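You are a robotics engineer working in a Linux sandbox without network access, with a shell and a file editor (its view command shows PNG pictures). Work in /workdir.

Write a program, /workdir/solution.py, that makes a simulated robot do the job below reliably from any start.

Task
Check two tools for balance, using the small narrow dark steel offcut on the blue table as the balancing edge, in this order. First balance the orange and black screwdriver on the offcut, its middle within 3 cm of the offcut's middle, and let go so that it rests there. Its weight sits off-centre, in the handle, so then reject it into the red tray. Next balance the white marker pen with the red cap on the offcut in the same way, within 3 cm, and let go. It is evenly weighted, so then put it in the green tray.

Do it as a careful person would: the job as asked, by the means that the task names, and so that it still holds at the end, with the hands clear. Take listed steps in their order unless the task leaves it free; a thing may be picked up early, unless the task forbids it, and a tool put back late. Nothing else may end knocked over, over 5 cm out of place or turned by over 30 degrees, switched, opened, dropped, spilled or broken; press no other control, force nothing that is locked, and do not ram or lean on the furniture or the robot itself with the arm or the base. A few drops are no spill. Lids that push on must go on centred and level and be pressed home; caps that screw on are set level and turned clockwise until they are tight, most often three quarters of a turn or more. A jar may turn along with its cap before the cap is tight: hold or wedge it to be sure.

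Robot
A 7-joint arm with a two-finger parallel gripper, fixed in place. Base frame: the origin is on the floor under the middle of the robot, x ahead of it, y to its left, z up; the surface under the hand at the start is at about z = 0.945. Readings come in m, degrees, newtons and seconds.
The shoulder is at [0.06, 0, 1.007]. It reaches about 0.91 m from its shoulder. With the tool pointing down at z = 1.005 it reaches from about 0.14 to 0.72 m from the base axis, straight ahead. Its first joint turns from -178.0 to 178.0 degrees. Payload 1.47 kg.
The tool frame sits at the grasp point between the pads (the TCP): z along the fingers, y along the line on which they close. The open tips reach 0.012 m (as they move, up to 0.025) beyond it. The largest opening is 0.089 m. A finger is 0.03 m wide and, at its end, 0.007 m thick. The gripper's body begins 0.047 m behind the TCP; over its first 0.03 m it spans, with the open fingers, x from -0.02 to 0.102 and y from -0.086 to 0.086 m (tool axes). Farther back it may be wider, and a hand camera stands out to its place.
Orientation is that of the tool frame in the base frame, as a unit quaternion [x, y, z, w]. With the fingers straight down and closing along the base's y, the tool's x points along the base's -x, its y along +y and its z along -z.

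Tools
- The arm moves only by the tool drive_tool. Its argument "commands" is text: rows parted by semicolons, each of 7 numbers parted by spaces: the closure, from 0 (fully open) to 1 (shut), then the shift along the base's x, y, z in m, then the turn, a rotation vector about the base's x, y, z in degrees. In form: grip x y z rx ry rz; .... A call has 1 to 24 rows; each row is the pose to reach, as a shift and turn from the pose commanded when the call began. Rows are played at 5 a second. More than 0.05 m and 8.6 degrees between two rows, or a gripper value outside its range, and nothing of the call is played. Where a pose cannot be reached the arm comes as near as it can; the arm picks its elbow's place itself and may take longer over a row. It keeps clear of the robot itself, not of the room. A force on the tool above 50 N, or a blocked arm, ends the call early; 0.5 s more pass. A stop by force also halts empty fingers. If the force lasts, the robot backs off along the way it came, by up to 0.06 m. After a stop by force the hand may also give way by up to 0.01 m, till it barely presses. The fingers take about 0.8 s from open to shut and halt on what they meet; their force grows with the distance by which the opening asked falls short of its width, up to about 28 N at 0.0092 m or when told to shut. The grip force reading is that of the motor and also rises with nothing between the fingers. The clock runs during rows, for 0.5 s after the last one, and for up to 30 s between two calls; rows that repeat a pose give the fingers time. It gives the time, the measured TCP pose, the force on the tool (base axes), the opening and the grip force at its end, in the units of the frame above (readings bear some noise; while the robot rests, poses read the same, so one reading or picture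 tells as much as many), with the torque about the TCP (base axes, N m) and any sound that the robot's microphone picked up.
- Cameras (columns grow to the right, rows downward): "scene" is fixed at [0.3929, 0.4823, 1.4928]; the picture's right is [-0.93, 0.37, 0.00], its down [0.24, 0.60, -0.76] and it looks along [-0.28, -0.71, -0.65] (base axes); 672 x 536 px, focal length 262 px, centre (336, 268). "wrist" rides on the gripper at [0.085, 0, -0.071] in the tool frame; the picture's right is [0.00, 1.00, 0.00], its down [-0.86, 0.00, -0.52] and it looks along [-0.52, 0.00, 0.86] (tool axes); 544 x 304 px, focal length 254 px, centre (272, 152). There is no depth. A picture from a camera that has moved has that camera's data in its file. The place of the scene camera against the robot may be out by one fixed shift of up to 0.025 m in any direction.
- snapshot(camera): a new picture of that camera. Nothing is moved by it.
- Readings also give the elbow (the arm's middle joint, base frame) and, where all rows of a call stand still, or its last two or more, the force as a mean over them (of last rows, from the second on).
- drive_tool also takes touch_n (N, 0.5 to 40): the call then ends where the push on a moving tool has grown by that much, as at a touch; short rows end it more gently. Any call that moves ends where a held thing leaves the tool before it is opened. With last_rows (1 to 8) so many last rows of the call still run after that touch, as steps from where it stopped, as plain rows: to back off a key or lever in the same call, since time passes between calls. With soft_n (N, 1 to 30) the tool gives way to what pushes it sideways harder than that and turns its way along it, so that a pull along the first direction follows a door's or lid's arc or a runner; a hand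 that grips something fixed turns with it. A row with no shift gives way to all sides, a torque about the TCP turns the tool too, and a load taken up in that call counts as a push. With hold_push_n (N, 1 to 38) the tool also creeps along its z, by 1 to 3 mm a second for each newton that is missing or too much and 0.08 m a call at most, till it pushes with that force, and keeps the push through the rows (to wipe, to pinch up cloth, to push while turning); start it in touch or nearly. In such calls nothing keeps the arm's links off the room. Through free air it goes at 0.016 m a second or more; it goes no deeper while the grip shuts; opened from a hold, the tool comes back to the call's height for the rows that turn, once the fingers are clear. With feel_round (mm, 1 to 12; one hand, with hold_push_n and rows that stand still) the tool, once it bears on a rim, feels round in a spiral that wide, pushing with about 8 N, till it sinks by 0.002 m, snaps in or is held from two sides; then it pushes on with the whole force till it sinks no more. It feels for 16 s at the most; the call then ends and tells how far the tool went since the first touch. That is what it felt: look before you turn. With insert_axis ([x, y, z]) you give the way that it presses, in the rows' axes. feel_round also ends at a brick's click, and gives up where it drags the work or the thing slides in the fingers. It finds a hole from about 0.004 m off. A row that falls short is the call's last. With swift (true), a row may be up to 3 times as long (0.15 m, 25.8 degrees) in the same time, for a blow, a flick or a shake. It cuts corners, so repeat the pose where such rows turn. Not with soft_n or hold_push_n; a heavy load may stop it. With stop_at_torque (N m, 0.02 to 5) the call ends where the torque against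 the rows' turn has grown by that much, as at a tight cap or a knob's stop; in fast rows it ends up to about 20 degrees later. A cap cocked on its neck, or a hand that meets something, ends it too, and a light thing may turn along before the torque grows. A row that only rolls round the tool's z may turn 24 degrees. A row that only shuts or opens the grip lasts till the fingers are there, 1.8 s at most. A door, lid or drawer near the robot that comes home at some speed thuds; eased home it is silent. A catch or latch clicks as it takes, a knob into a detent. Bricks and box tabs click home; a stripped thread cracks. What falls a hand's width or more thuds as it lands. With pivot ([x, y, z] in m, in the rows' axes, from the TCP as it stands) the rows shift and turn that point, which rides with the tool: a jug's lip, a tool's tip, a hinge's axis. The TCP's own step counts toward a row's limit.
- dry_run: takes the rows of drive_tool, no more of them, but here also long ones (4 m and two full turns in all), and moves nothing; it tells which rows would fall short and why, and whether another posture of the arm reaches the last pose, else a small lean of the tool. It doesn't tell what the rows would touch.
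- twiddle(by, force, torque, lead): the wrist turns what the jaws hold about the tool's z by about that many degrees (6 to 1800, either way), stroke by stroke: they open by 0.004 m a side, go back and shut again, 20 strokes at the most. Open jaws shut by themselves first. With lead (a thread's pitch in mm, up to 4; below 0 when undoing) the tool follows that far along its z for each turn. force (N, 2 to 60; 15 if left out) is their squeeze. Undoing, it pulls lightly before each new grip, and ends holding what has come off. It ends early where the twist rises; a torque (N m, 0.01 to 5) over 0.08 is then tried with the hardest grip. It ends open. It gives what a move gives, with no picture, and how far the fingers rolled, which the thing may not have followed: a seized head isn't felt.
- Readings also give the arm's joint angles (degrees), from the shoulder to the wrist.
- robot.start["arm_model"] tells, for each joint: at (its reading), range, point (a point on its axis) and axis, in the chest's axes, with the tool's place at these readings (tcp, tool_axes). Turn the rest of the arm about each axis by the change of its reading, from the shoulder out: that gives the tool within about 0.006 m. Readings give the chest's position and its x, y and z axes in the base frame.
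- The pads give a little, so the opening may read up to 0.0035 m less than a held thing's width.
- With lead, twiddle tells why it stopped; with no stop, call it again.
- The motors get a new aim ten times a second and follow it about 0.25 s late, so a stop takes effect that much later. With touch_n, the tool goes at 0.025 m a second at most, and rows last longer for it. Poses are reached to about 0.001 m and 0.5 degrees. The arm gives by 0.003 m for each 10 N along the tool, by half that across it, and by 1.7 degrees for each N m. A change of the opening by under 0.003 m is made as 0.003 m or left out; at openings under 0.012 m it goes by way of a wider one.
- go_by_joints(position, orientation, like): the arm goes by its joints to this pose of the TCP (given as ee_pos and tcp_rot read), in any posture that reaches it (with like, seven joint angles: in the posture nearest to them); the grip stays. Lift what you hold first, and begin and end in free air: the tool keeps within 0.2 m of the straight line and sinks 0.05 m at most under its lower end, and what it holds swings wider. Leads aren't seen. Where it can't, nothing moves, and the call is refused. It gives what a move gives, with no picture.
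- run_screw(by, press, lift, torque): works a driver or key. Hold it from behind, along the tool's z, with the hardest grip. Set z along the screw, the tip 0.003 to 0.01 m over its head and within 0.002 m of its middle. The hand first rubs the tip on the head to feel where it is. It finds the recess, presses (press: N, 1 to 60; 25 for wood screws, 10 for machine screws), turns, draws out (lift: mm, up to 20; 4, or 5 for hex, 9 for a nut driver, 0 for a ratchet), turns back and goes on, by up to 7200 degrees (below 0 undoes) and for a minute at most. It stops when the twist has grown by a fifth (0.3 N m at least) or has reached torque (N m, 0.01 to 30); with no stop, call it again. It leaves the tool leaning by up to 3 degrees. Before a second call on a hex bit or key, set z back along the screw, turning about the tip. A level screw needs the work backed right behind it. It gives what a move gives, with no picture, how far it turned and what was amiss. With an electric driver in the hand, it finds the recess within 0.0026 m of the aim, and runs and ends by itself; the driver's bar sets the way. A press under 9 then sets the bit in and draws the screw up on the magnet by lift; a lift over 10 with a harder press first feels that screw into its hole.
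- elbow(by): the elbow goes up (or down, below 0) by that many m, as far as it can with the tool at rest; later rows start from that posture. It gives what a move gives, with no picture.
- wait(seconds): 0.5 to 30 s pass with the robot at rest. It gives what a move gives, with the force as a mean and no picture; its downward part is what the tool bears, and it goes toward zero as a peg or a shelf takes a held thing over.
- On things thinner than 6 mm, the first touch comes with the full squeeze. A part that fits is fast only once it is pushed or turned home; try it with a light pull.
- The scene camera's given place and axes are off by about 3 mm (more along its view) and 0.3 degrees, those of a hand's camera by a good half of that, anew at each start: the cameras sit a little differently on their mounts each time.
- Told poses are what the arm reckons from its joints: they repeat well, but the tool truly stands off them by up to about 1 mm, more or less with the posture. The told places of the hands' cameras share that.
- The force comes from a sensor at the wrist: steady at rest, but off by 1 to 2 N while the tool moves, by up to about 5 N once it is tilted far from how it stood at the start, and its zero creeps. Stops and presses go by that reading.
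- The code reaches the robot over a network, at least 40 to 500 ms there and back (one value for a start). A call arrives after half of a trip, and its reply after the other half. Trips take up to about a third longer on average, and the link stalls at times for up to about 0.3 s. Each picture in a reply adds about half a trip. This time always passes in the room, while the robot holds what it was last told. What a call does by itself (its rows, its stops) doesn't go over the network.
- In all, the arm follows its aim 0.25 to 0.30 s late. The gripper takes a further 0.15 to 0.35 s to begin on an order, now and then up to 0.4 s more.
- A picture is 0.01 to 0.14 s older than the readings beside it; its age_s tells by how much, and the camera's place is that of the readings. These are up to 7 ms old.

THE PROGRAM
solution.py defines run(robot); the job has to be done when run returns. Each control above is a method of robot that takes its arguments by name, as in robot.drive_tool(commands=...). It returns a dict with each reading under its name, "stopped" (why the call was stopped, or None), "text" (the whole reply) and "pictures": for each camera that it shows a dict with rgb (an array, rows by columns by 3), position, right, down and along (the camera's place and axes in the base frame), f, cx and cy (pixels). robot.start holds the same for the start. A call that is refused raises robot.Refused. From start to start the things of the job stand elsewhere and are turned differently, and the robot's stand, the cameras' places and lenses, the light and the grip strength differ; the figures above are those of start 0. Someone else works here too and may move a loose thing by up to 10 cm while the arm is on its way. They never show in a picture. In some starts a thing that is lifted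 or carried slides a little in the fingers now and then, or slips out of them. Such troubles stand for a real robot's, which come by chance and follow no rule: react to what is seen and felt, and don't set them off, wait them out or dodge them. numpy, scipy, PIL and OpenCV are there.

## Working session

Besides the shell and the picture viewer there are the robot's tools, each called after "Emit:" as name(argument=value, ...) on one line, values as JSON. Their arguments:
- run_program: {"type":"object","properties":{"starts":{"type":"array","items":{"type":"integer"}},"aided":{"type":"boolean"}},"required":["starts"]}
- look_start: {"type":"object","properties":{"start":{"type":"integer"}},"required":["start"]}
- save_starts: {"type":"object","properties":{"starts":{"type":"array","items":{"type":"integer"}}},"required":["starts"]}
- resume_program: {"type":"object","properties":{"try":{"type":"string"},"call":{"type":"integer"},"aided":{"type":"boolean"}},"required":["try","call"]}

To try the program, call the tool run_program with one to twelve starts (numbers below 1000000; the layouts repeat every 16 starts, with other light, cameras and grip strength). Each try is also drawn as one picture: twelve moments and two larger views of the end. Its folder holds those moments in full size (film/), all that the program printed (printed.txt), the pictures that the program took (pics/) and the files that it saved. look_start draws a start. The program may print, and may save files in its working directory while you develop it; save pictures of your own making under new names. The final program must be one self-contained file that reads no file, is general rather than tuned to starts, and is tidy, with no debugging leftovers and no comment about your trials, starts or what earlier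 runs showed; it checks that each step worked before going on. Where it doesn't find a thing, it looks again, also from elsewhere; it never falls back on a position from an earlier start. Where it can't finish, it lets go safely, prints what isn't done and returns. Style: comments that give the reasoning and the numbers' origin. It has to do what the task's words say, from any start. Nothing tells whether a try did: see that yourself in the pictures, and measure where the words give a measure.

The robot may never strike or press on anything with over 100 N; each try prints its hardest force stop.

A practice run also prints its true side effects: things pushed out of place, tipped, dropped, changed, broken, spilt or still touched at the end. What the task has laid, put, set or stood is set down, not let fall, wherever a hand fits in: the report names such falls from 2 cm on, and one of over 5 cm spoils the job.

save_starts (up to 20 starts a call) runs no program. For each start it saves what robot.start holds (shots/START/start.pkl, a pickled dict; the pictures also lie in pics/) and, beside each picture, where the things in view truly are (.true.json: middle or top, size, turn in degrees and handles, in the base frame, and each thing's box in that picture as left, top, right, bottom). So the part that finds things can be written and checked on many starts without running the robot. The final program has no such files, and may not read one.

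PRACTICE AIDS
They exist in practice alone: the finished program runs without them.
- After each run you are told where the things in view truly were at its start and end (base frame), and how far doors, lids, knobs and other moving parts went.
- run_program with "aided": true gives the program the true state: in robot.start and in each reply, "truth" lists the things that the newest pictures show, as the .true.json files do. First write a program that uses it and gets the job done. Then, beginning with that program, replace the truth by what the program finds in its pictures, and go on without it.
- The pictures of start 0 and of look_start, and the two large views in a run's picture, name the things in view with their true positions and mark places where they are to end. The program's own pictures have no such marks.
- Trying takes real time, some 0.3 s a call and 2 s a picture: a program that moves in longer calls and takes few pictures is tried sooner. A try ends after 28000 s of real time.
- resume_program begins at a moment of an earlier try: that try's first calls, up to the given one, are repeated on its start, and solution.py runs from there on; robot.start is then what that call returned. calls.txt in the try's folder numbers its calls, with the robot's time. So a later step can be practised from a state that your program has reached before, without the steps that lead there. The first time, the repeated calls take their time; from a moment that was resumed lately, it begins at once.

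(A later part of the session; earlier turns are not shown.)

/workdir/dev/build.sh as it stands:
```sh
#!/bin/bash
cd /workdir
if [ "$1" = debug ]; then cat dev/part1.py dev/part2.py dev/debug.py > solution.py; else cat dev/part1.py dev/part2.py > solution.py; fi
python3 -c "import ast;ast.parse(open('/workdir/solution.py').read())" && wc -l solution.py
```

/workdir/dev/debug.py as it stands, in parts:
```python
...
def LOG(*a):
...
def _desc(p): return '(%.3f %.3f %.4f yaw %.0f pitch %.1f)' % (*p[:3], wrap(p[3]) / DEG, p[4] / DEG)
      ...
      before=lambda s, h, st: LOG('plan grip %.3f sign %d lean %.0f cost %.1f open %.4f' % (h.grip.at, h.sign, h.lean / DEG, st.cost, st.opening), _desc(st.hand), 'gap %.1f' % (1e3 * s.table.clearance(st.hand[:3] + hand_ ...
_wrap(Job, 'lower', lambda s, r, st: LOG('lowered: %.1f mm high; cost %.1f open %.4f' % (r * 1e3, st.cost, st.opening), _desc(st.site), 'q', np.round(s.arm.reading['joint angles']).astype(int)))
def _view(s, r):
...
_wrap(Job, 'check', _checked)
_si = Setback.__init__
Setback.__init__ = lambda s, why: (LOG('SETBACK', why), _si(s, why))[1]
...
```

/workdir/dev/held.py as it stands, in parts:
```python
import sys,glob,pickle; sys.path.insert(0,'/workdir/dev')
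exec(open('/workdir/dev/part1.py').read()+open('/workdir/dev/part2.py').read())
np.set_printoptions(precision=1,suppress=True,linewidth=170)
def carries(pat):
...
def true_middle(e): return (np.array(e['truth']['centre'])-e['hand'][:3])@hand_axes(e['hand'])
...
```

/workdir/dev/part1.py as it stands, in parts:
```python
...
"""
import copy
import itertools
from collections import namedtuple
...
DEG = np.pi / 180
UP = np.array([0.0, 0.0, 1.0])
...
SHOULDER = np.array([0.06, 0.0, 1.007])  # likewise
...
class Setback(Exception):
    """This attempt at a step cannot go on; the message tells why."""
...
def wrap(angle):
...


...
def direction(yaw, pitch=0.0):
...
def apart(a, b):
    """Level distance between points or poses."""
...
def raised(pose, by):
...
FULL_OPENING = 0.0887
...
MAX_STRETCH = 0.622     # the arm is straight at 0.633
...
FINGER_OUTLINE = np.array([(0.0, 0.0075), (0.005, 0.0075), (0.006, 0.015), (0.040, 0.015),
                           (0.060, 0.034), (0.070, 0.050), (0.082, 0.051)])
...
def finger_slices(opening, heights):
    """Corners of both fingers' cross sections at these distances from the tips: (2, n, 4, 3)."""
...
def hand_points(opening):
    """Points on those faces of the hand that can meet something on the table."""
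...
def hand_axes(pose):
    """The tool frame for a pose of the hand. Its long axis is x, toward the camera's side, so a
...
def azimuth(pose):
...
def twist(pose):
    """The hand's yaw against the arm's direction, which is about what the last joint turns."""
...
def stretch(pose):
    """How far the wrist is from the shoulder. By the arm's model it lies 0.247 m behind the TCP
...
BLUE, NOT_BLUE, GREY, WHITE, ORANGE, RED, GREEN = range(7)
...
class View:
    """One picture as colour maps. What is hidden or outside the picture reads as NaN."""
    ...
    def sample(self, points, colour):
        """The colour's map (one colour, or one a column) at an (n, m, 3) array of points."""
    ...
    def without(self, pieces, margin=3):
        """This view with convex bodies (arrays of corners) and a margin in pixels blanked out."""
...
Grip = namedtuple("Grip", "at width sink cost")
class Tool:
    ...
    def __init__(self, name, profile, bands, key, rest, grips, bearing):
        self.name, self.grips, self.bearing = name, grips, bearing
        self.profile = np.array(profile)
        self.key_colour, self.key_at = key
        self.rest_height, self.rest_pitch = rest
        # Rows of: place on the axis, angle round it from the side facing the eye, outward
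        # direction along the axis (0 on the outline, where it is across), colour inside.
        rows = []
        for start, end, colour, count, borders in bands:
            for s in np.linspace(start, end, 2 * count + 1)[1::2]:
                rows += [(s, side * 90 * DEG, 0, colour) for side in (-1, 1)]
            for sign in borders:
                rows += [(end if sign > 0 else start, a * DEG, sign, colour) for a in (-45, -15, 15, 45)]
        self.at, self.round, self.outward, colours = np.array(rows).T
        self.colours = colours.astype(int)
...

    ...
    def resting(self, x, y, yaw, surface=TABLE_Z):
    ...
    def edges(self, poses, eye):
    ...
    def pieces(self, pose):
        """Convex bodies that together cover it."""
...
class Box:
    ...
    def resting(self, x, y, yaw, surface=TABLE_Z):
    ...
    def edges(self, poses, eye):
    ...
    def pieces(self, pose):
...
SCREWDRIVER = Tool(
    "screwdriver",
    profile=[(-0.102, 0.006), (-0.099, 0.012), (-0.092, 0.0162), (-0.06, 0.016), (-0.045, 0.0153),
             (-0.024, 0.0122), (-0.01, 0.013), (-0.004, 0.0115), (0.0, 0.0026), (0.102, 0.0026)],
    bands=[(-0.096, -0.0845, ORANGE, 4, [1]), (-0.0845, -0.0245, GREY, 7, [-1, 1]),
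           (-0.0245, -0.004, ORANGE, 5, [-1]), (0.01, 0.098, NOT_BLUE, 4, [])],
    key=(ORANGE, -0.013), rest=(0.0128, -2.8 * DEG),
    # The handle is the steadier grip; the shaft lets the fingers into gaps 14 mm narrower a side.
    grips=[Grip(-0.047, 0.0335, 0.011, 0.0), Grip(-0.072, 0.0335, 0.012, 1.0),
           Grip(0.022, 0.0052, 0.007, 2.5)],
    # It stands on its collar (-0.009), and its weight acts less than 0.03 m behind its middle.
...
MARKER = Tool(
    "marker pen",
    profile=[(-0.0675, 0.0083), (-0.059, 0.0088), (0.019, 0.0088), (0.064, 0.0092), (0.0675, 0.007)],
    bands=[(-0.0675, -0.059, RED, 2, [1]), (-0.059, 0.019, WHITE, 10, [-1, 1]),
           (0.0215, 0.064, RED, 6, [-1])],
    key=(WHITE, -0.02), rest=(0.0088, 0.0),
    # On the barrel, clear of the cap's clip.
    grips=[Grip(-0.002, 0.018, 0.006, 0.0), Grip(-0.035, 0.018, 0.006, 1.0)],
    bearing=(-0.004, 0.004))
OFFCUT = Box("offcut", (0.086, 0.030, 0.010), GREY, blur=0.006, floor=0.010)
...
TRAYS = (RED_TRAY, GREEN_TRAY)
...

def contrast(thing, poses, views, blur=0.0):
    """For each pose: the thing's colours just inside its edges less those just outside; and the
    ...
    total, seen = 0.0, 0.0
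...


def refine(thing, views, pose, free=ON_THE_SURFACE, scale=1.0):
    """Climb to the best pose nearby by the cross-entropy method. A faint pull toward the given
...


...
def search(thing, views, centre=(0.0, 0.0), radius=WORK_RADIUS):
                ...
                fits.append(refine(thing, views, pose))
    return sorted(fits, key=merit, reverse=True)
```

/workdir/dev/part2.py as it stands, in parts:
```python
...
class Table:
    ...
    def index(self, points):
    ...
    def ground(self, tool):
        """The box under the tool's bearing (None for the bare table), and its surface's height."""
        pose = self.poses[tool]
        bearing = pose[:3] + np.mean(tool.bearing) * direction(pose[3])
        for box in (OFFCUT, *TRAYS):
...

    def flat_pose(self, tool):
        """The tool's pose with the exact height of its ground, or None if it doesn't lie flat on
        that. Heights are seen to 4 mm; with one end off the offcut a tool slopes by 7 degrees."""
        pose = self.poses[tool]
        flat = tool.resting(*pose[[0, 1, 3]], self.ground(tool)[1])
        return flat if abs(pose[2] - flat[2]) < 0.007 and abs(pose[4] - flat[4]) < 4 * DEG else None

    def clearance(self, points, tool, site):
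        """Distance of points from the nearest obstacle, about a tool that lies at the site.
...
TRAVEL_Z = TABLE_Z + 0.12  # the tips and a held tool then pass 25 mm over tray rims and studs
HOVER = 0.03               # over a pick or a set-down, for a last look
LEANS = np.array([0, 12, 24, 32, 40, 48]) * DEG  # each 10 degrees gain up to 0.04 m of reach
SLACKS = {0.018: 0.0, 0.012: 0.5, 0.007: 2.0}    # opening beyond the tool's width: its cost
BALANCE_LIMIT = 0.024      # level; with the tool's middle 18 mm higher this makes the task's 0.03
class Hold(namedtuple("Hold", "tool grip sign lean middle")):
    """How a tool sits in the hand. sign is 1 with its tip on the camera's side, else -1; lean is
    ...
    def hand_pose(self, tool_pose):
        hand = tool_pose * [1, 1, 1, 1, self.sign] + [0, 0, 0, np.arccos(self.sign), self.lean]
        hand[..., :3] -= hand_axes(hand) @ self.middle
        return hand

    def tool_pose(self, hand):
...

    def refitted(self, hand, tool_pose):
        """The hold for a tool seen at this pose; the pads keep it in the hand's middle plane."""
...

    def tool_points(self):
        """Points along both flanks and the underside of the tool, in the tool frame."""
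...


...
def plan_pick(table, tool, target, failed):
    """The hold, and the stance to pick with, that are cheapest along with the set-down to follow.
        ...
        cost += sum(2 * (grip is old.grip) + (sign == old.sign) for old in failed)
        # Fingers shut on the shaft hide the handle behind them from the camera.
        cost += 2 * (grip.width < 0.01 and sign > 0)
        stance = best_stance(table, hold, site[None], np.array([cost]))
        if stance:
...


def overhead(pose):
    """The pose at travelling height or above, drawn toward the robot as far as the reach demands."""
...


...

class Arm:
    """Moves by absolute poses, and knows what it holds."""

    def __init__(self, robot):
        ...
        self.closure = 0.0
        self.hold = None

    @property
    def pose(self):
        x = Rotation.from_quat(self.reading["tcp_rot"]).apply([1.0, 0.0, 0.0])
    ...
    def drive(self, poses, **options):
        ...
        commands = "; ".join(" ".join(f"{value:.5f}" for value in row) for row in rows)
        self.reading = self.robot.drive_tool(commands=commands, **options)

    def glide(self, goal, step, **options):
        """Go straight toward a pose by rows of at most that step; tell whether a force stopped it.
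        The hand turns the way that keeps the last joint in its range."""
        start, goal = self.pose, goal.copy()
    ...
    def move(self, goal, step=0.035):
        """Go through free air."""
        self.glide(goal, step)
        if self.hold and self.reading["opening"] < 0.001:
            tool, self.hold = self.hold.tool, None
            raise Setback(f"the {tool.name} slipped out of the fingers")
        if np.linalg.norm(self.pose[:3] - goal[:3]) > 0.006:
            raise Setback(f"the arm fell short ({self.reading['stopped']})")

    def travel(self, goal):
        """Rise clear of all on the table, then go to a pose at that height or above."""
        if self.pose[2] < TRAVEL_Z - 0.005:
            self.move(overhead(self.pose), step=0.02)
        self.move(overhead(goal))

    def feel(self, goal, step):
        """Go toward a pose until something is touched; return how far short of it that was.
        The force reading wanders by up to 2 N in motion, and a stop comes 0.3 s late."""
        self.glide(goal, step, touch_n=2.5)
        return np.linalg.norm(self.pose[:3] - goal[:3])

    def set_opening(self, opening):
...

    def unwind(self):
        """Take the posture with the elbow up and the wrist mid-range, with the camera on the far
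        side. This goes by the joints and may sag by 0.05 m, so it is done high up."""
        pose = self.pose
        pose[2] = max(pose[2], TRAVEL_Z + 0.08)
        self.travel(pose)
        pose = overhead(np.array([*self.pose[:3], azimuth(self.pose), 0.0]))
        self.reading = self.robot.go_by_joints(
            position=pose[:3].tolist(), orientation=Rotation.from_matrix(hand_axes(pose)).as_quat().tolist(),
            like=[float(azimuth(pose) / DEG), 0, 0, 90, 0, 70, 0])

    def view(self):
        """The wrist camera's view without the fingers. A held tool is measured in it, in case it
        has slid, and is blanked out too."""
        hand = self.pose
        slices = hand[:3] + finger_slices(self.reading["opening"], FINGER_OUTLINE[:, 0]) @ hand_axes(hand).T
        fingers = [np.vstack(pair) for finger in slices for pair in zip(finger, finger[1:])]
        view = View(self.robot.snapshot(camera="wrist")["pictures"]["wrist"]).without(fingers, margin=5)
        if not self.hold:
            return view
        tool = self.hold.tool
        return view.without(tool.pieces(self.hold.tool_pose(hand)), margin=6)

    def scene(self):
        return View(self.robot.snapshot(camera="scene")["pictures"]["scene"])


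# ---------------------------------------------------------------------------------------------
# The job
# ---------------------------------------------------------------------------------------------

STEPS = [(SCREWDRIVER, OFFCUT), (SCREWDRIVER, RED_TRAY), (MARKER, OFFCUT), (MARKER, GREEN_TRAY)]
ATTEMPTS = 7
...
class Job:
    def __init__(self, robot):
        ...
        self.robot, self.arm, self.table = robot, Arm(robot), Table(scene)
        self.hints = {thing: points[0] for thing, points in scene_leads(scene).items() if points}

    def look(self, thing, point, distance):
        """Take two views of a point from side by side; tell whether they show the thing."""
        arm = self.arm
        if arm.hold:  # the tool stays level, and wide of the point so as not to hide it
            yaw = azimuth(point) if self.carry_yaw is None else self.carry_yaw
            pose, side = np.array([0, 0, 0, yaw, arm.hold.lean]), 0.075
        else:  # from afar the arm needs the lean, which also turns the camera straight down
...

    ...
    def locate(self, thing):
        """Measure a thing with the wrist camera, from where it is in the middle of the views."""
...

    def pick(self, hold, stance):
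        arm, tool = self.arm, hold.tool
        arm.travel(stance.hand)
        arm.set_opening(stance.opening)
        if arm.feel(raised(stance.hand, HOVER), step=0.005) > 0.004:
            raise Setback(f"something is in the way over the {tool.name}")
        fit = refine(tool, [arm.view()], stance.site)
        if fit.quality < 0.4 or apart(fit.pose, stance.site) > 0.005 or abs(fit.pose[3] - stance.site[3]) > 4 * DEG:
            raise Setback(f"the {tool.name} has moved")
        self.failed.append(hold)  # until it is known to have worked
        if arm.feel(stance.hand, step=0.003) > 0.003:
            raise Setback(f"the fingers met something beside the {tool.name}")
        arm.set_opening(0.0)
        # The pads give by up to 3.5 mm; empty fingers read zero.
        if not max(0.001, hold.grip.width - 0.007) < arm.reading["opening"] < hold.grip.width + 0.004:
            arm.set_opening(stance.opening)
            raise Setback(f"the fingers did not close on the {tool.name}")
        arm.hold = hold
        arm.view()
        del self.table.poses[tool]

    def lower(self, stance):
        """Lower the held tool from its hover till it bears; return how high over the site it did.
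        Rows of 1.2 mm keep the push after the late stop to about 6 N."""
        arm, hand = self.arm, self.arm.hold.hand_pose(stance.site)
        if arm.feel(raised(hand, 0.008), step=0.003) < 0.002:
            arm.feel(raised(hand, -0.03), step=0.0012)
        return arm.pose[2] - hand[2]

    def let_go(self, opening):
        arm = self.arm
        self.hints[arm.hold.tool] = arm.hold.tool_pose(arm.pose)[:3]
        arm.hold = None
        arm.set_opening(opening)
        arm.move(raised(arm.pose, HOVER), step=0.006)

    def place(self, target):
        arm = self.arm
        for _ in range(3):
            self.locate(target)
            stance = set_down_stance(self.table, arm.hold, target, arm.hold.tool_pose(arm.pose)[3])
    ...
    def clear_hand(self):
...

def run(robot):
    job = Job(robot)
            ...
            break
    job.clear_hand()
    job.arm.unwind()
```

View /workdir/pics/m.png

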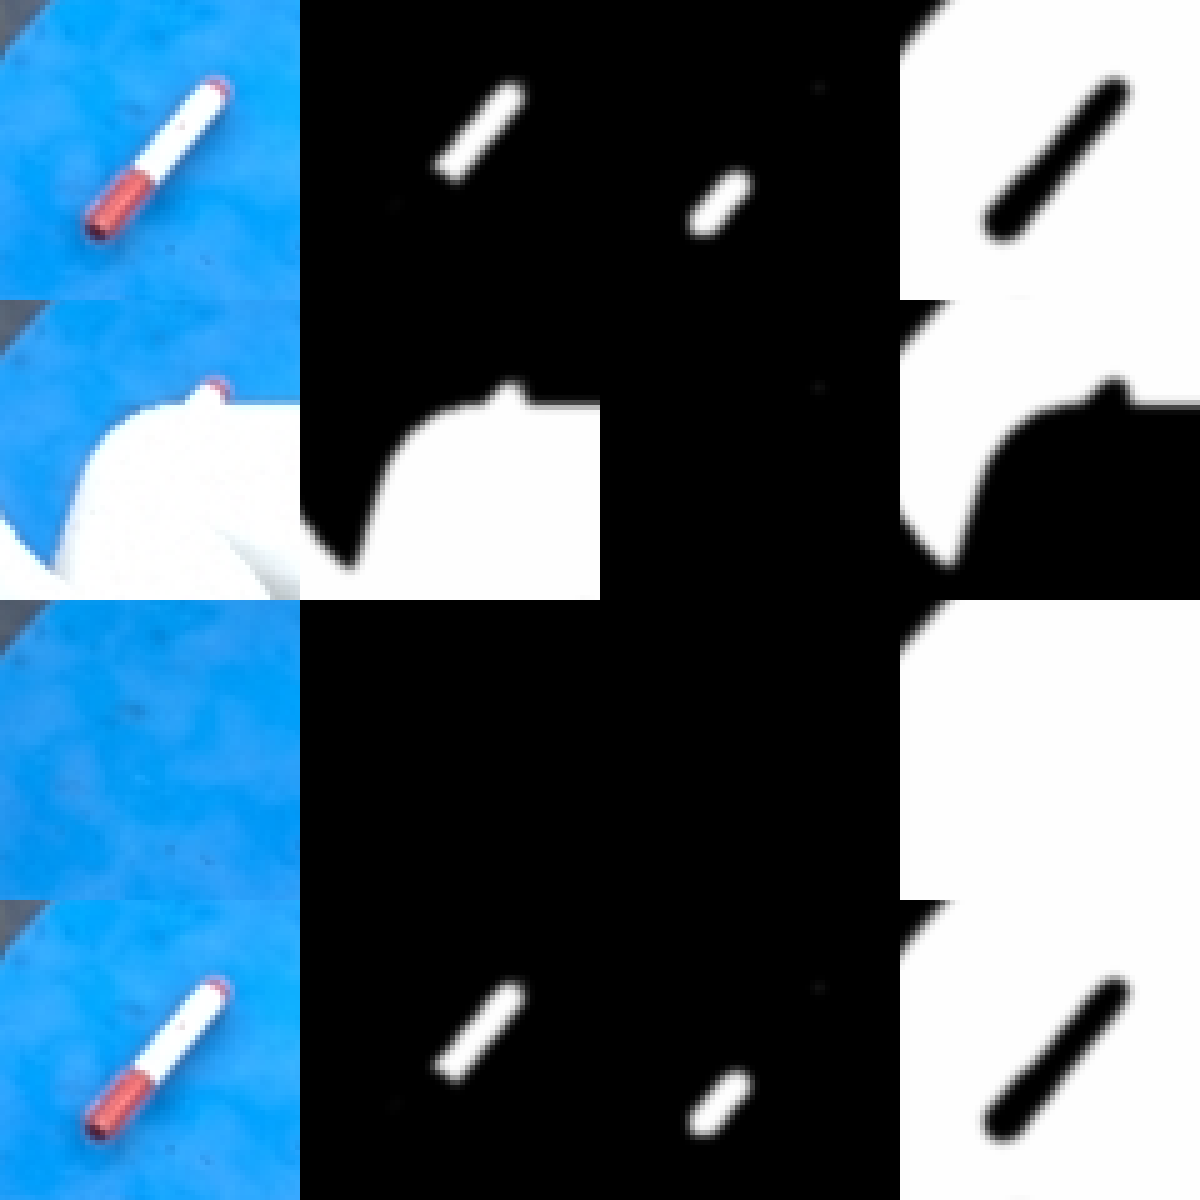

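```bash
cd /workdir; python3 - <<'E'
s=open('dev/part1.py').read()
def rep(a,b):
    global s
    assert s.count(a)==1,(a,s.count(a))
    s=s.replace(a,b)
a=s.index('def contrast('); b=s.index('def refine(')
s=s[:a]+'''def probe(thing, poses, view, blur=0.0):
    """The thing's colours just inside and just outside its edges, two pixels or more from them."""
    points, outward = thing.edges(poses, view.eye)
    sight = points - view.eye
    distance = np.linalg.norm(sight, axis=-1, keepdims=True)
    slant = np.sqrt(np.maximum(1 - ((sight * outward).sum(-1, keepdims=True) / distance) ** 2, 0.1))
    step = np.maximum(blur, 2 * distance / view.focal / slant)
    return (view.sample(points - np.minimum(step, thing.depths[:, None]) * outward, thing.colours),
            view.sample(points + step * outward, thing.colours))


def contrast(thing, poses, views, blur=0.0):
    """For each pose, the mean of inside less outside, and the share of edges in sight."""
    differences = np.hstack([np.subtract(*probe(thing, poses, view, blur)) for view in views])
    return np.nan_to_num(differences).mean(1), np.isfinite(differences).mean(1)


def shows_all_colours(thing, pose, views):
    """A bright strip of steel has the marker's white edges, but not its red cap."""
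    inside = np.array([probe(thing, pose[None], view)[0][0] for view in views])
    parts = [inside[:, thing.colours == colour] for colour in set(thing.colours) - {NOT_BLUE}]
    return all(np.nansum(part) > 0.35 * max(np.isfinite(part).sum(), 4) for part in parts)


'''+s[b:]
rep('''    return sorted(fits, key=merit, reverse=True)''','''    return sorted((fit for fit in fits if shows_all_colours(thing, fit.pose, views)), key=merit, reverse=True)''')
open('dev/part1.py','w').write(s)
E
cat > dev/test5.py <<'E'
from held import *
def hview(e):
    hand=e['hand']; sl=hand[:3]+finger_slices(e['opening'],FINGER_OUTLINE[:,0])@hand_axes(hand).T
    return View(e['pic']).without([np.vstack(p) for f in sl for p in zip(f,f[1:])],5)
for run,c in carries(sys.argv[1]):
    e=c[0]; tool=SCREWDRIVER if e['tool'][0]=='s' else MARKER
    if e['hand'][2]>1.0: continue
    hold=Hold(tool,Grip(e['grip'],0,0,0),e['sign'],e['lean'],e['middle'])
    p=hold.tool_pose(e['hand']); f=refine(tool,[hview(e)],p,np.array([1,1,1,0,0]),0.5)
    bias=(f.pose-p)[:3]@hand_axes(e['hand']); m0=true_middle(e); out=[]
    for x in c[:5]:
        p=hold.tool_pose(x['hand'])
        sw,dr=np.array(list(itertools.product(np.arange(-60,61,1)*DEG,np.arange(-1,11)*1e-3))).T
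        P=np.tile(p,(len(sw),1)); P[:,4]+=sw
        P[:,:3]+=e['grip']*(direction(p[3],p[4])-direction(P[:,3],P[:,4]))-dr[:,None]*UP+hand_axes(x['hand'])@bias
        sc,seen=contrast(tool,P,[hview(x)])
        z=np.argmin(np.abs(sw)+np.abs(dr))
        k=(sc-0.02*np.sqrt((sw/(5*DEG))**2+(dr/0.004)**2).clip(0,3)).argmax()
        td=((true_middle(x)-m0)@hand_axes(x['hand']).T)[2]
        out.append('%3.0f°%2.0f(%2.0f) %.2f+%.2f'%(sw[k]/DEG,dr[k]*1e3,-td*1e3,sc[z],sc[k]-sc[z]))
    print(run[9:],e['tool'][:1],'%.3f %2d %2.0f'%(e['grip'],e['sign'],e['lean']/DEG),bias*1e3,'|'.join(out))
E
cd dev; python3 test5.py '/workdir/runs/010_*'; sed -i 's/f=search(th,\[wv(e) for e in es\],es\[-1\]\[.truth.\]\[name\]\[.centre.\],0.25)/&[0]/; s/f=search(th,\[View(s\[.start.\]\[.pictures.\]\[.scene.\])\])/f=(search(th,[View(s["start"]["pictures"]["scene"])]) or [None])[0]/' test1.py; python3 test1.py
```

```text
10 s -0.072  1 12 [ 3.9  0.2 -4.6]   0° 0(-0) 0.35+0.00| -2° 1(-0) 0.32+0.06| -5° 2( 4) 0.20+0.19| -5° 1( 6) 0.16+0.17
10 s -0.072  1 12 [ 3.9 -0.1 -3.5]  -1°-1(-0) 0.29+0.01|  0°-1(-1) 0.31+0.02|  0°-1(-1) 0.30+0.02|  0°-1( 1) 0.29+0.01
10 m -0.035 -1  0 [ 1.1  0.4 -3.2]   0° 0(-0) 0.29+0.00|-49°10(36) -0.00+0.11|-49°10(36) -0.03+0.13|-46° 2(50) -0.00+0.06|-46° 0(48) -0.02+0.12
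10 m -0.002 -1  0 [ 1.  -0.4 -3.1]   0° 0(-0) 0.42+0.00| -1° 1( 2) 0.36+0.04|  0° 1( 2) 0.31+0.05| -1° 1( 1) 0.38+0.02
10 m -0.002 -1 32 [ 1.  -0.2 -2.9]   0° 0(-0) 0.43+0.00|  2° 3( 4) 0.31+0.12|  2° 3( 4) 0.32+0.14|  2° 3( 4) 0.29+0.14
13 s 0.022 -1 32 [-0.5 -0.9 -0.9]   0° 0(-0) 0.45+0.00|  0° 0( 0) 0.43+0.00|  0° 0( 0) 0.31+0.00|  0° 0( 0) 0.44+0.00
13 s -0.047 -1  0 [-0.7 -1.   0.1]   0° 0(-0) 0.37+0.00|  0° 0( 1) 0.38+0.00|  0° 0(-0) 0.32+0.00|  0° 0( 1) 0.34+0.00
13 m -0.002 -1  0 [-0.9 -0.8  0.7]   0° 0(-0) 0.46+0.00|  0° 0(-0) 0.34+0.00| -1°-1(-1) 0.28+0.08|  0° 0(-0) 0.38+0.00
13 m -0.002 -1 12 [-1.4 -1.1  0.8]   0° 0(-0) 0.48+0.00|  0° 1( 0) 0.38+0.01| -1° 0( 0) 0.45+0.01| -1° 0(-0) 0.43+0.01
14 s -0.047 -1 12 [-3.   0.5  1.5]   0° 0(-0) 0.47+0.00|  0° 1(-0) 0.37+0.04|  0° 0(-1) 0.38+0.00|  0° 1(-1) 0.40+0.01
14 s -0.047 -1  0 [-2.2 -0.6  2.3]   0° 0(-0) 0.37+0.00|  0° 0(-1) 0.34+0.00|  0° 0(-0) 0.35+0.00| -1° 0(-1) 0.31+0.02
14 m -0.002 -1  0 [-2.5  0.   2.9]   0° 0(-0) 0.43+0.00|  0° 0(-0) 0.42+0.00|  1° 0( 0) 0.30+0.02|  1° 0(-0) 0.39+0.01
14 m -0.002 -1 24 [-1.4 -1.2  2.6]   0° 0(-0) 0.44+0.00|  0° 0( 1) 0.40+0.00|  2° 0( 0) 0.43+0.01|  4° 0( 0) 0.39+0.03
15 s -0.047 -1  0 [-0.4  0.6  3.1]   0° 0(-0) 0.40+0.00| -1° 0(-0) 0.30+0.02|  0°-1(-1) 0.31+0.01| -1° 0(-0) 0.33+0.01
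15 s -0.047 -1  0 [-0.1  0.7  3.1]   0° 0(-0) 0.38+0.00|  0° 0(-0) 0.38+0.00| -1° 0(-1) 0.35+0.01| -1° 0(-0) 0.37+0.01
15 m -0.002 -1  0 [-0.3  0.9  3. ]   0° 0(-0) 0.49+0.00| -1° 0( 0) 0.42+0.00|  0° 0( 0) 0.43+0.00|  0° 0( 0) 0.43+0.00
15 m -0.002 -1 24 [-0.9  0.6  3.4]   0° 0(-0) 0.46+0.00|  0° 0( 0) 0.43+0.00|  5° 0( 1) 0.41+0.02|  1° 0( 1) 0.42+0.00
3 s 0.022 -1  0 [-1.   0.4  0.3]   0° 0(-0) 0.26+0.00|  0° 0(-0) 0.25+0.00|  0° 0(-0) 0.26+0.00|  1° 1( 0) 0.23+0.04
3 s -0.047 -1  0 [-3.7 -0.1  2.3]   0° 0(-0) 0.30+0.00
3 s -0.072 -1 12 [-0.8  1.1  0.3]   0° 0(-0) 0.14+0.00| -2° 1(-0) 0.10+0.02|  1°-1(-0) 0.09+0.01|  0°-1(-0) 0.08+0.03
3 m -0.002 -1  0 [-0.1  0.6  0.3]   0° 0(-0) 0.45+0.00|  1° 1(-0) 0.30+0.07|  1°-1(-1) 0.39+0.01|  1° 0( 0) 0.35+0.03
3 m -0.002 -1 24 [-0.7 -0.2  1.3]   0° 0(-0) 0.45+0.00| -1° 3( 4) 0.13+0.08|  1° 2( 2) 0.19+0.03|  1° 4( 3) 0.19+0.06
4 s -0.047 -1 24 [-3.1 -3.   1.3]   0° 0(-0) 0.42+0.00|  0° 0(-0) 0.31+0.00|  0° 0( 0) 0.38+0.00|  0° 0(-0) 0.37+0.00
4 s -0.047 -1  0 [-3.5 -2.1  2.9]   0° 0(-0) 0.36+0.00| -1° 0(-1) 0.30+0.04| -1° 1(-0) 0.27+0.06|  0° 0( 0) 0.33+0.00
4 m -0.002 -1  0 [-3.  -2.6  3.5]   0° 0(-0) 0.49+0.00| -1° 1( 1) 0.45+0.02|  0° 0( 1) 0.49+0.00| -1° 1( 1) 0.46+0.02
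4 m -0.002 -1 32 [-2.1 -3.4  3.5]   0° 0(-0) 0.49+0.00|  4°-1( 0) 0.42+0.04|  4° 0( 2) 0.43+0.03|  2° 1( 2) 0.47+0.02
5 s -0.047 -1  0 [-1.7 -0.6 -0.1]   0° 0(-0) 0.32+0.00|  0° 0( 0) 0.27+0.00|  0° 0( 0) 0.27+0.00|  0° 0(-0) 0.26+0.00
5 s -0.047 -1  0 [-2.  -0.1  0.3]   0° 0(-0) 0.31+0.00|  0° 0( 1) 0.33+0.00|  0° 0( 0) 0.32+0.00|  0° 0(-0) 0.33+0.00
5 m -0.002 -1  0 [ 0.2 -0.4  0.1]   0° 0(-0) 0.42+0.00|  0° 0(-1) 0.42+0.00|  0° 0(-0) 0.42+0.00|  0° 0(-1) 0.40+0.00
5 m -0.002 -1 32 [-1.1  0.1  0.5]   0° 0(-0) 0.47+0.00|  0°-1(-1) 0.25+0.04| -3° 0( 1) 0.39+0.03|  0° 0( 1) 0.43+0.00
8 s -0.047 -1 48 [-0.9  1.3 -0.7]   0° 0(-0) 0.36+0.00| -4° 1(-0) 0.28+0.03| -3° 1(-0) 0.35+0.02|  0° 0(-0) 0.31+0.00
8 s -0.047  1  0 [ 1.3 -1.5 -0.1]   0° 0(-0) 0.35+0.00| -1° 0(-1) 0.22+0.01| -1° 0(-0) 0.30+0.00| -1° 0(-0) 0.26+0.02
8 m -0.002 -1  0 [-0.1  0.7 -0.1]   0° 0(-0) 0.43+0.00|  1° 0(-0) 0.41+0.03|  1°-1(-0) 0.38+0.01|  0° 0(-0) 0.37+0.00
8 m -0.002 -1 32 [-1.8  0.   0.2]   0° 0(-0) 0.48+0.00|  0° 2( 3) 0.38+0.06|  0° 0( 1) 0.44+0.00|  0° 0( 1) 0.42+0.00
cross screwdriver 0.5s 
 mean [-1.75 -0.23 12.28 -0.41 -3.3   0.8   0.99] 
 std  [1.28 0.85 2.07 0.14 0.5  0.03 0.01] 
 min  [-4.42 -1.54  9.43 -0.73 -4.07  0.75  0.98] 
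 max  [ 0.32  1.21 17.39 -0.11 -2.49  0.84  1.  ]
marker pen 0.5s 
 mean [-1.36  0.87  9.14 -0.47  0.06  0.91  1.  ] 
 std  [1.32 0.67 1.98 0.09 0.33 0.01 0.  ] 
 min  [-4.16 -0.26  6.49 -0.59 -0.5   0.89  1.  ] 
 max  [ 0.25  2.36 13.8  -0.25  0.74  0.93  1.  ]
steel offcut 0.3s 
 mean [ 0.23 -0.12  5.    0.04  0.    0.84  1.  ] 
 std  [0.92 0.86 0.   0.32 0.   0.09 0.  ] 
 min  [-1.3  -1.06  5.   -0.62  0.    0.62  1.  ] 
 max  [2.56 1.38 5.   0.64 0.   0.93 1.  ]
red scrap tray 0.1s 
 mean [-0.37  0.14 30.   -0.1   0.    0.92  0.93] 
 std  [1.51 1.18 0.   0.22 0.   0.06 0.07] 
 min  [-2.63 -2.04 30.   -0.57  0.    0.78  0.79] 
 max  [ 2.77  2.43 30.    0.29  0.    0.96  1.  ]
green finished work tray 0.1s 
 mean [-0.1  -0.26 20.    0.01  0.    0.93  0.95] 
 std  [1.07 0.83 0.   0.32 0.   0.05 0.03] 
 min  [-2.12 -1.59 20.   -0.39  0.    0.83  0.89] 
 max  [ 2.08  1.15 20.    0.65  0.    0.97  1.  ]
cross screwdriver 0.2s 0:20/0.69 1:19/0.51 2:25/0.54 3:18/0.58 4:10/0.47 5:18/0.66 7:13/0.59 8:16/0.58 9:9/0.53 10:5/0.61 11:22/0.55 12:15/0.55 13:4/0.48 14:11/0.51 15:5/0.60 16:9/0.59 17:5/0.77 18:30/0.53 19:10/0.55
marker pen 4.5s 0:11/0.96 1:24/0.66 2:22/0.74 3:21/0.74 4:9/0.71 5:14/0.93 7:10/0.77 8:21/0.74 9:10/0.72 10:7/0.75 11:24/0.74 12:27/0.67 13:8/0.72 14:7/0.71 15:5/0.76 16:15/0.70 17:3/0.84 18:29/0.72 19:10/0.71
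steel offcut 0.2s 0:17/0.89 1:18/0.84 2:15/0.85 3:28/0.81 4:11/0.73 5:16/0.81 7:9/0.87 8:16/0.89 9:10/0.85 10:5/0.84 11:21/0.81 12:16/0.84 13:7/0.85 14:6/0.79 15:283/0.73 16:11/0.85 17:9/0.83 18:23/0.90 19:16/0.79
red scrap tray 0.1s 0:17/0.88 1:13/0.88 2:8/0.59 3:11/0.60 4:5/0.91 5:16/0.92 7:11/0.87 8:14/0.68 9:11/0.68 10:5/0.94 11:13/0.74 12:5/0.71 13:1/0.84 14:8/0.92 15:4/0.87 16:8/0.74 17:11/0.88 18:17/0.81 19:8/0.78
green finished work tray 0.1s 0:20/0.84 1:9/0.66 2:11/0.49 3:24/0.53 4:0/0.82 5:16/0.78 7:12/0.71 8:8/0.64 9:9/0.60 10:7/0.74 11:15/0.83 12:13/0.55 13:4/0.54 14:8/0.79 15:8/0.64 16:16/0.51 17:15/0.49 18:15/0.68 19:12/0.59
```

```bash
cd /workdir; python3 - <<'E'
def rep(a,b):
    global s
    assert s.count(a)==1,(a,s.count(a))
    s=s.replace(a,b)
s=open('dev/part1.py').read()
rep('''    # The handle is the steadier grip; the shaft lets the fingers into gaps 14 mm narrower a side.
    grips=[Grip(-0.047, 0.0335, 0.011, 0.0), Grip(-0.072, 0.0335, 0.012, 1.0),
           Grip(0.022, 0.0052, 0.007, 2.5)],''','''    # At the waist the pads straddle its weight, so it cannot swing if they slip. The barrel is
    # next best; the shaft lets the fingers into gaps that are 11 mm narrower a side.
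    grips=[Grip(-0.018, 0.028, 0.010, 0.0), Grip(-0.047, 0.0335, 0.011, 1.0),
           Grip(0.022, 0.006, 0.007, 3.0)],''')
rep('''    # On the barrel, clear of the cap's clip.
    grips=[Grip(-0.002, 0.018, 0.006, 0.0), Grip(-0.035, 0.018, 0.006, 1.0)],''','''    # Only in the middle: held anywhere else, a slip would let it swing upright.
    grips=[Grip(0.0, 0.018, 0.006, 0.0)],''')
rep('rest=(0.0128, -2.8 * DEG)','rest=(0.0128, -3 * DEG)')
rep('import copy\n','import contextlib\nimport copy\n')
open('dev/part1.py','w').write(s)

s=open('dev/part2.py').read()
rep('''        """The tool's pose with the exact height of its ground, or None if it doesn't lie flat on
        that. Heights are seen to 4 mm; with one end off the offcut a tool slopes by 7 degrees."""
        pose = self.poses[tool]
        flat = tool.resting(*pose[[0, 1, 3]], self.ground(tool)[1])
        return flat if abs(pose[2] - flat[2]) < 0.007 and abs(pose[4] - flat[4]) < 4 * DEG else None
''','''        """The tool's pose with the exact height of its ground, or None if it doesn't lie flat on
        that. Heights are seen to 6 mm and slopes to 2.5 degrees; the fixture is 25 mm high, and a
        tool that has tipped off the offcut slopes by 7 degrees or more."""
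        pose = self.poses[tool]
        flat = tool.resting(*pose[[0, 1, 3]], self.ground(tool)[1])
        return flat if abs(pose[2] - flat[2]) < 0.012 and abs(pose[4] - flat[4]) < 4.5 * DEG else None
''')
rep('''        hand = tool_pose * [1, 1, 1, 1, self.sign] + [0, 0, 0, np.arccos(self.sign), self.lean]
''','''        hand = tool_pose * [1, 1, 1, 1, self.sign] + [0, 0, 0, np.arccos(self.sign), self.lean]
        hand[..., 4] = np.clip(hand[..., 4], *PITCH_RANGE)
''')
rep('''SLACKS = {''','''PITCH_RANGE = (-20 * DEG, 55 * DEG)              # beyond it the camera or the housing is lowest
SLACKS = {''')
a=s.index('    def refitted('); b=s.index('    def tool_points(')
s=s[:a]+'''    def after_sliding(self, hand, view, bias):
        """The hold as it shows in a view. The bias is the camera's error in the tool's place.

        One view cannot tell all of a pose, but a slip only lets the tool sink and swing about the
        grip. Contrast wavers by 0.04 with the background, so a change has to gain more than that.
        """
        pose = self.tool_pose(hand)
        swing, sink = np.array(list(itertools.product(np.arange(-80, 81) * DEG, np.arange(11) * 0.001))).T
        poses = pose + np.outer(swing, [0, 0, 0, 0, 1]) - np.outer(sink, [0, 0, 1, 0, 0])
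        poses[:, :3] += self.grip.at * (direction(*pose[3:]) - direction(poses[:, 3], poses[:, 4]))
        score, _ = contrast(self.tool, poses + [*(hand_axes(hand) @ bias), 0, 0], [view])
        best = poses[np.argmax(score - 0.04 * np.minimum(np.hypot(swing / (4 * DEG), sink / 0.004), 1.5))]
        return self._replace(lean=hand[4] - self.sign * best[4], middle=(best[:3] - hand[:3]) @ hand_axes(hand))

'''+s[b:]
rep('''        # Fingers shut on the shaft hide the handle behind them from the camera.
        cost += 2 * (grip.width < 0.01 and sign > 0)
''','''        # The camera sees, and a lean can level, a weight that sags on the camera's side.
        cost += 30 * max(0.0, sign * (grip.at - tool.balance_at))
''')
a=s.index('def overhead('); b=s.index('# ----',a)
s=s[:a]+'''def overhead(pose, height):
    """The pose at that height or above, drawn toward the robot as far as the reach demands."""
    pose = raised(pose, max(0.0, height - pose[2]))
    while stretch(pose) > MAX_STRETCH and apart(pose, SHOULDER) > 0.2:
        pose[:3] -= 0.004 * direction(azimuth(pose))
    return pose


'''+s[b:]
s=s.replace('np.mean(tool.bearing)','tool.balance_at')
rep('''        self.hold = None

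    @property''','''        self.hold = None
        self.first_hold, self.bias = None, None

    @property''')
rep('''        self.reading = self.robot.drive_tool(commands=commands, **options)
''','''        self.reading = self.robot.drive_tool(commands=commands, **options)
        if self.hold and self.reading["opening"] < EMPTY:
            tool, self.hold = self.hold.tool, None
            raise Setback(f"the {tool.name} slipped out of the fingers")
''')
rep('''        if self.hold and self.reading["opening"] < 0.001:
            tool, self.hold = self.hold.tool, None
            raise Setback(f"the {tool.name} slipped out of the fingers")
''','')
rep('''class Arm:
''','''EMPTY = 0.0015  # shut fingers read zero; the thinnest part gripped is 5 mm


class Arm:
''')
a=s.index('    def travel(self'); b=s.index('    def feel(self')
s=s[:a]+'''    def travel(self, goal):
        """Rise clear of all on the table, then go to a pose at that height or above. A tool that
        is held off its balance may sag, so it is carried higher."""
        height = TRAVEL_Z + (abs(self.hold.grip.at - self.hold.tool.balance_at) if self.hold else 0.0)
        if self.pose[2] < height - 0.005:
            self.move(overhead(self.pose, height), step=0.008 if self.hold else 0.02)
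        if goal is not None:
            self.move(overhead(goal, height))

'''+s[b:]
rep('def travel(self, goal):','def travel(self, goal=None):')
a=s.index('    def unwind(self'); b=s.index('    def scene(self')
s=s[:a]+'''    def unwind(self):
        """Take the posture with the elbow up and the wrist mid-range, with the camera on the far
        side. This goes by the joints and may sag by 0.05 m, so it is done high up."""
        self.travel(raised(self.pose, max(0.0, TRAVEL_Z + 0.08 - self.pose[2])))
        pose = overhead(np.array([*self.pose[:3], azimuth(self.pose), 0.0]), TRAVEL_Z)
        with contextlib.suppress(self.robot.Refused):  # rows then turn the hand as well as they can
            self.reading = self.robot.go_by_joints(
                position=pose[:3].tolist(), orientation=Rotation.from_matrix(hand_axes(pose)).as_quat().tolist(),
                like=[float(azimuth(pose) / DEG), 0, 0, 90, 0, 70, 0])

    def take(self, hold):
        """Note a new hold while it is still exact, and where the camera shows the tool then."""
        pose = hold.tool_pose(self.pose)
        seen = refine(hold.tool, [self.view()], pose, free=np.array([1, 1, 1, 0, 0]), scale=0.5).pose
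        self.hold = self.first_hold = hold
        self.bias = (seen - pose)[:3] @ hand_axes(self.pose)

    def view(self):
        """The wrist camera's view without the fingers. A held tool is measured in it, in case it
        has slid, and is blanked out too."""
        hand = self.pose
        slices = hand[:3] + finger_slices(self.reading["opening"], FINGER_OUTLINE[:, 0]) @ hand_axes(hand).T
        fingers = [np.vstack(pair) for finger in slices for pair in zip(finger, finger[1:])]
        view = View(self.robot.snapshot(camera="wrist")["pictures"]["wrist"]).without(fingers, margin=5)
        if not self.hold:
            return view
        self.hold = self.first_hold.after_sliding(hand, view, self.bias)
        shown = self.hold.tool_pose(hand) + [*(hand_axes(hand) @ self.bias), 0, 0]
        return view.without(self.hold.tool.pieces(shown), margin=6)

'''+s[b:]
rep('''        return View(self.robot.snapshot(camera="scene")["pictures"]["scene"])
''','''        """The scene camera's view, with the hand back where it began and so out of the way."""
        home = np.array([*self.robot.start["ee_pos"], 0.0, self.pose[4]])
        self.travel(home + [0, 0, 0, azimuth(home), 0])
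        return View(self.robot.snapshot(camera="scene")["pictures"]["scene"])
''')
rep('pose, side = np.array([0, 0, 0, yaw, arm.hold.lean]), 0.075','pose, side = np.array([0, 0, 0, yaw, np.clip(arm.hold.lean, *PITCH_RANGE)]), 0.075')
rep("yaw = azimuth(point) if self.carry_yaw is None else self.carry_yaw","yaw = azimuth(point) + self.carry_twist")
rep('''if points}
''','''if points}
        self.failed = []        # holds tried in vain in this step
        self.origin = None      # the stance that the held tool was picked with
        self.carry_twist = 0.0  # the hand's twist for the coming set-down
''')
a=s.index('    def pick(self'); b=s.index('def run(robot)')
s=s[:a]+'''    def pick(self, hold, stance):
        arm, tool = self.arm, hold.tool
        arm.travel(stance.hand)
        arm.set_opening(stance.opening)
        blocked = arm.feel(raised(stance.hand, HOVER), step=0.005) > 0.004
        # Someone may have moved it while the hand was on its way.
        fit = refine(tool, [arm.view()], stance.site)
        if fit.quality < 0.4 or apart(fit.pose, stance.site) > 0.006 or abs(fit.pose[3] - stance.site[3]) > 4 * DEG:
            raise Setback(f"the {tool.name} has moved")
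        self.failed.append(hold)  # only counts if there is another attempt
        if blocked or arm.feel(stance.hand, step=0.003) > hold.grip.sink - 0.002:
            raise Setback(f"the fingers met something by the {tool.name}")
        arm.set_opening(0.0)
        # The pads give by up to 3.5 mm, and the handle's width varies by 3 mm as it lies.
        if not max(EMPTY, hold.grip.width - 0.007) < arm.reading["opening"] < hold.grip.width + 0.005:
            arm.set_opening(stance.opening)
            raise Setback(f"the fingers did not close on the {tool.name}")
        self.origin = stance
        del self.table.poses[tool]
        arm.take(hold)
        arm.travel()
        arm.view()

    def lower(self, site):
        """Lower the held tool till it bears; return how high over the site that was.
        The last rows of 1.2 mm keep the push after the late stop to about 6 N."""
        arm, hand = self.arm, self.arm.hold.hand_pose(site)
        if arm.feel(raised(hand, 0.010), step=0.003) < 0.002:
            arm.feel(raised(hand, -0.03), step=0.0012)
        return arm.pose[2] - hand[2]

    def let_go(self, opening):
        arm = self.arm
        self.hints[arm.hold.tool] = arm.hold.tool_pose(arm.pose)[:3]
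        arm.hold = None
        arm.set_opening(opening)
        arm.move(overhead(arm.pose, arm.pose[2] + HOVER), step=0.006)

    def place(self, target):
        arm, table = self.arm, self.table
        for _ in range(3):
            self.locate(target)
            base = table.poses[target]
            stance = set_down_stance(table, arm.hold, target, arm.hold.tool_pose(arm.pose)[3])
            if not stance:
                break
            arm.travel(stance.hand)
            if arm.feel(raised(stance.hand, HOVER), step=0.005) > 0.004:
                continue
            # The tool may have slid on the way, or someone may have moved the target.
            fit = refine(target, [arm.view()], base)
            if fit.seen > 0.2 and (fit.quality < 0.3 or apart(fit.pose, base) > 2 * target.blur):
                continue
            arm.move(raised(arm.hold.hand_pose(stance.site), HOVER), step=0.005)
            # Higher, it bears on something else; 10 mm lower, it has missed the offcut.
            if (-0.007 if target is OFFCUT else -0.015) < self.lower(stance.site) < 0.010:
                self.let_go(stance.opening)
                return
        raise Setback(f"the {arm.hold.tool.name} could not be laid on the {target.name}")

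    def free_hand(self):
        """Rise and open. A tool that is still held is first laid back where it came from."""
        arm = self.arm
        with contextlib.suppress(Setback):
            if arm.hold:
                arm.travel(arm.hold.hand_pose(self.origin.site))
        with contextlib.suppress(Setback):
            if arm.hold:
                self.lower(self.origin.site)
                self.let_go(self.origin.opening)
        arm.travel()
        arm.set_opening(FULL_OPENING)

    def check(self, tool, target):
        """Leave the tool to itself for a while, then see that it lies as the task asks."""
        self.free_hand()
        self.arm.reading = self.robot.wait(seconds=2)
        self.locate(tool)
        if self.table.ground(tool)[0] is not target or self.table.flat_pose(tool) is None:
            raise Setback(f"the {tool.name} does not lie flat on the {target.name}")
        if target is OFFCUT and apart(self.table.poses[tool], self.table.poses[target]) > BALANCE_LIMIT:
            raise Setback(f"the {tool.name} is too far from the offcut's middle")

    def transfer(self, tool, target):
        self.arm.unwind()
        # The trays are measured even where they are only in the way.
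        for tray in TRAYS:
            if tray not in self.table.poses and tray is not target:
                self.locate(tray)
        self.locate(target)
        self.locate(tool)
        if target not in self.table.poses:
            raise Setback(f"the {target.name} has moved")
        hold, stance, goal = plan_pick(self.table, tool, target, self.failed)
        self.carry_twist = twist(goal.hand)
        self.pick(hold, stance)
        self.place(target)
        self.check(tool, target)

    def do(self, tool, target):
        """One step, begun again after each setback; tell whether it was done."""
        self.failed = []
        for _ in range(ATTEMPTS):
            try:
                self.free_hand()
                self.transfer(tool, target)
                return True
            except (Setback, self.robot.Refused) as why:
                print(f"{tool.name} to {target.name}: {why}")
        return False


'''+s[b:]
rep('''    job.clear_hand()
    job.arm.unwind()
''','''    with contextlib.suppress(Setback, robot.Refused):
        job.free_hand()
        job.arm.unwind()
''')
open('dev/part2.py','w').write(s)
s=open('dev/part1.py').read()
rep('''        self.name, self.grips, self.bearing = name, grips, bearing
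''','''        self.name, self.grips, self.bearing = name, grips, bearing
        self.balance_at = np.mean(bearing)
''')
open('dev/part1.py','w').write(s)
s=open('dev/debug.py').read()
rep("""lambda s, r, st: LOG('lowered: %.1f mm high; cost %.1f open %.4f' % (r * 1e3, st.cost, st.opening), _desc(st.site),""","""lambda s, r, st: LOG('lowered: %.1f mm high' % (r * 1e3), _desc(st),""")
rep("_si = Setback","""_sds = set_down_stance
def set_down_stance(table, hold, target, yaw):
    st = _sds(table, hold, target, yaw)
    if st and hold.tool not in table.poses:
        pts = np.vstack([hand_points(st.opening), hold.tool_points()])
        LOG('set-down cost %.1f open %.4f rel %.0f off %.1f gap %.1f' % (st.cost, st.opening, wrap(st.site[3] - table.poses[target][3]) / DEG, 1e3 * apart(st.site, table.poses[target]), 1e3 * table.clearance(st.hand[:3] + pts @ hand_axes(st.hand).T, hold.tool, st.site).min()))
    return st
_si = Setback""")
open('dev/debug.py','w').write(s)
E
dev/build.sh debug; cat > dev/brief.sh <<'E'
#!/bin/bash
# brief view of logs
for d in "$@"; do echo "##### $d"; grep -e plan -e set-down -e lowered -e SETBACK -e CHECK -e 'TRUTH' -e picked -e Error -e 'end,' -e False $d/log.txt | sed -e 's/ q \[.*//' -e 's/(0\.[0-9]* *-*0\.[0-9]* [01]\.[0-9]* /(/' | cut -c1-125; done
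E
chmod +x dev/brief.sh
```

```text
1075 solution.py
```

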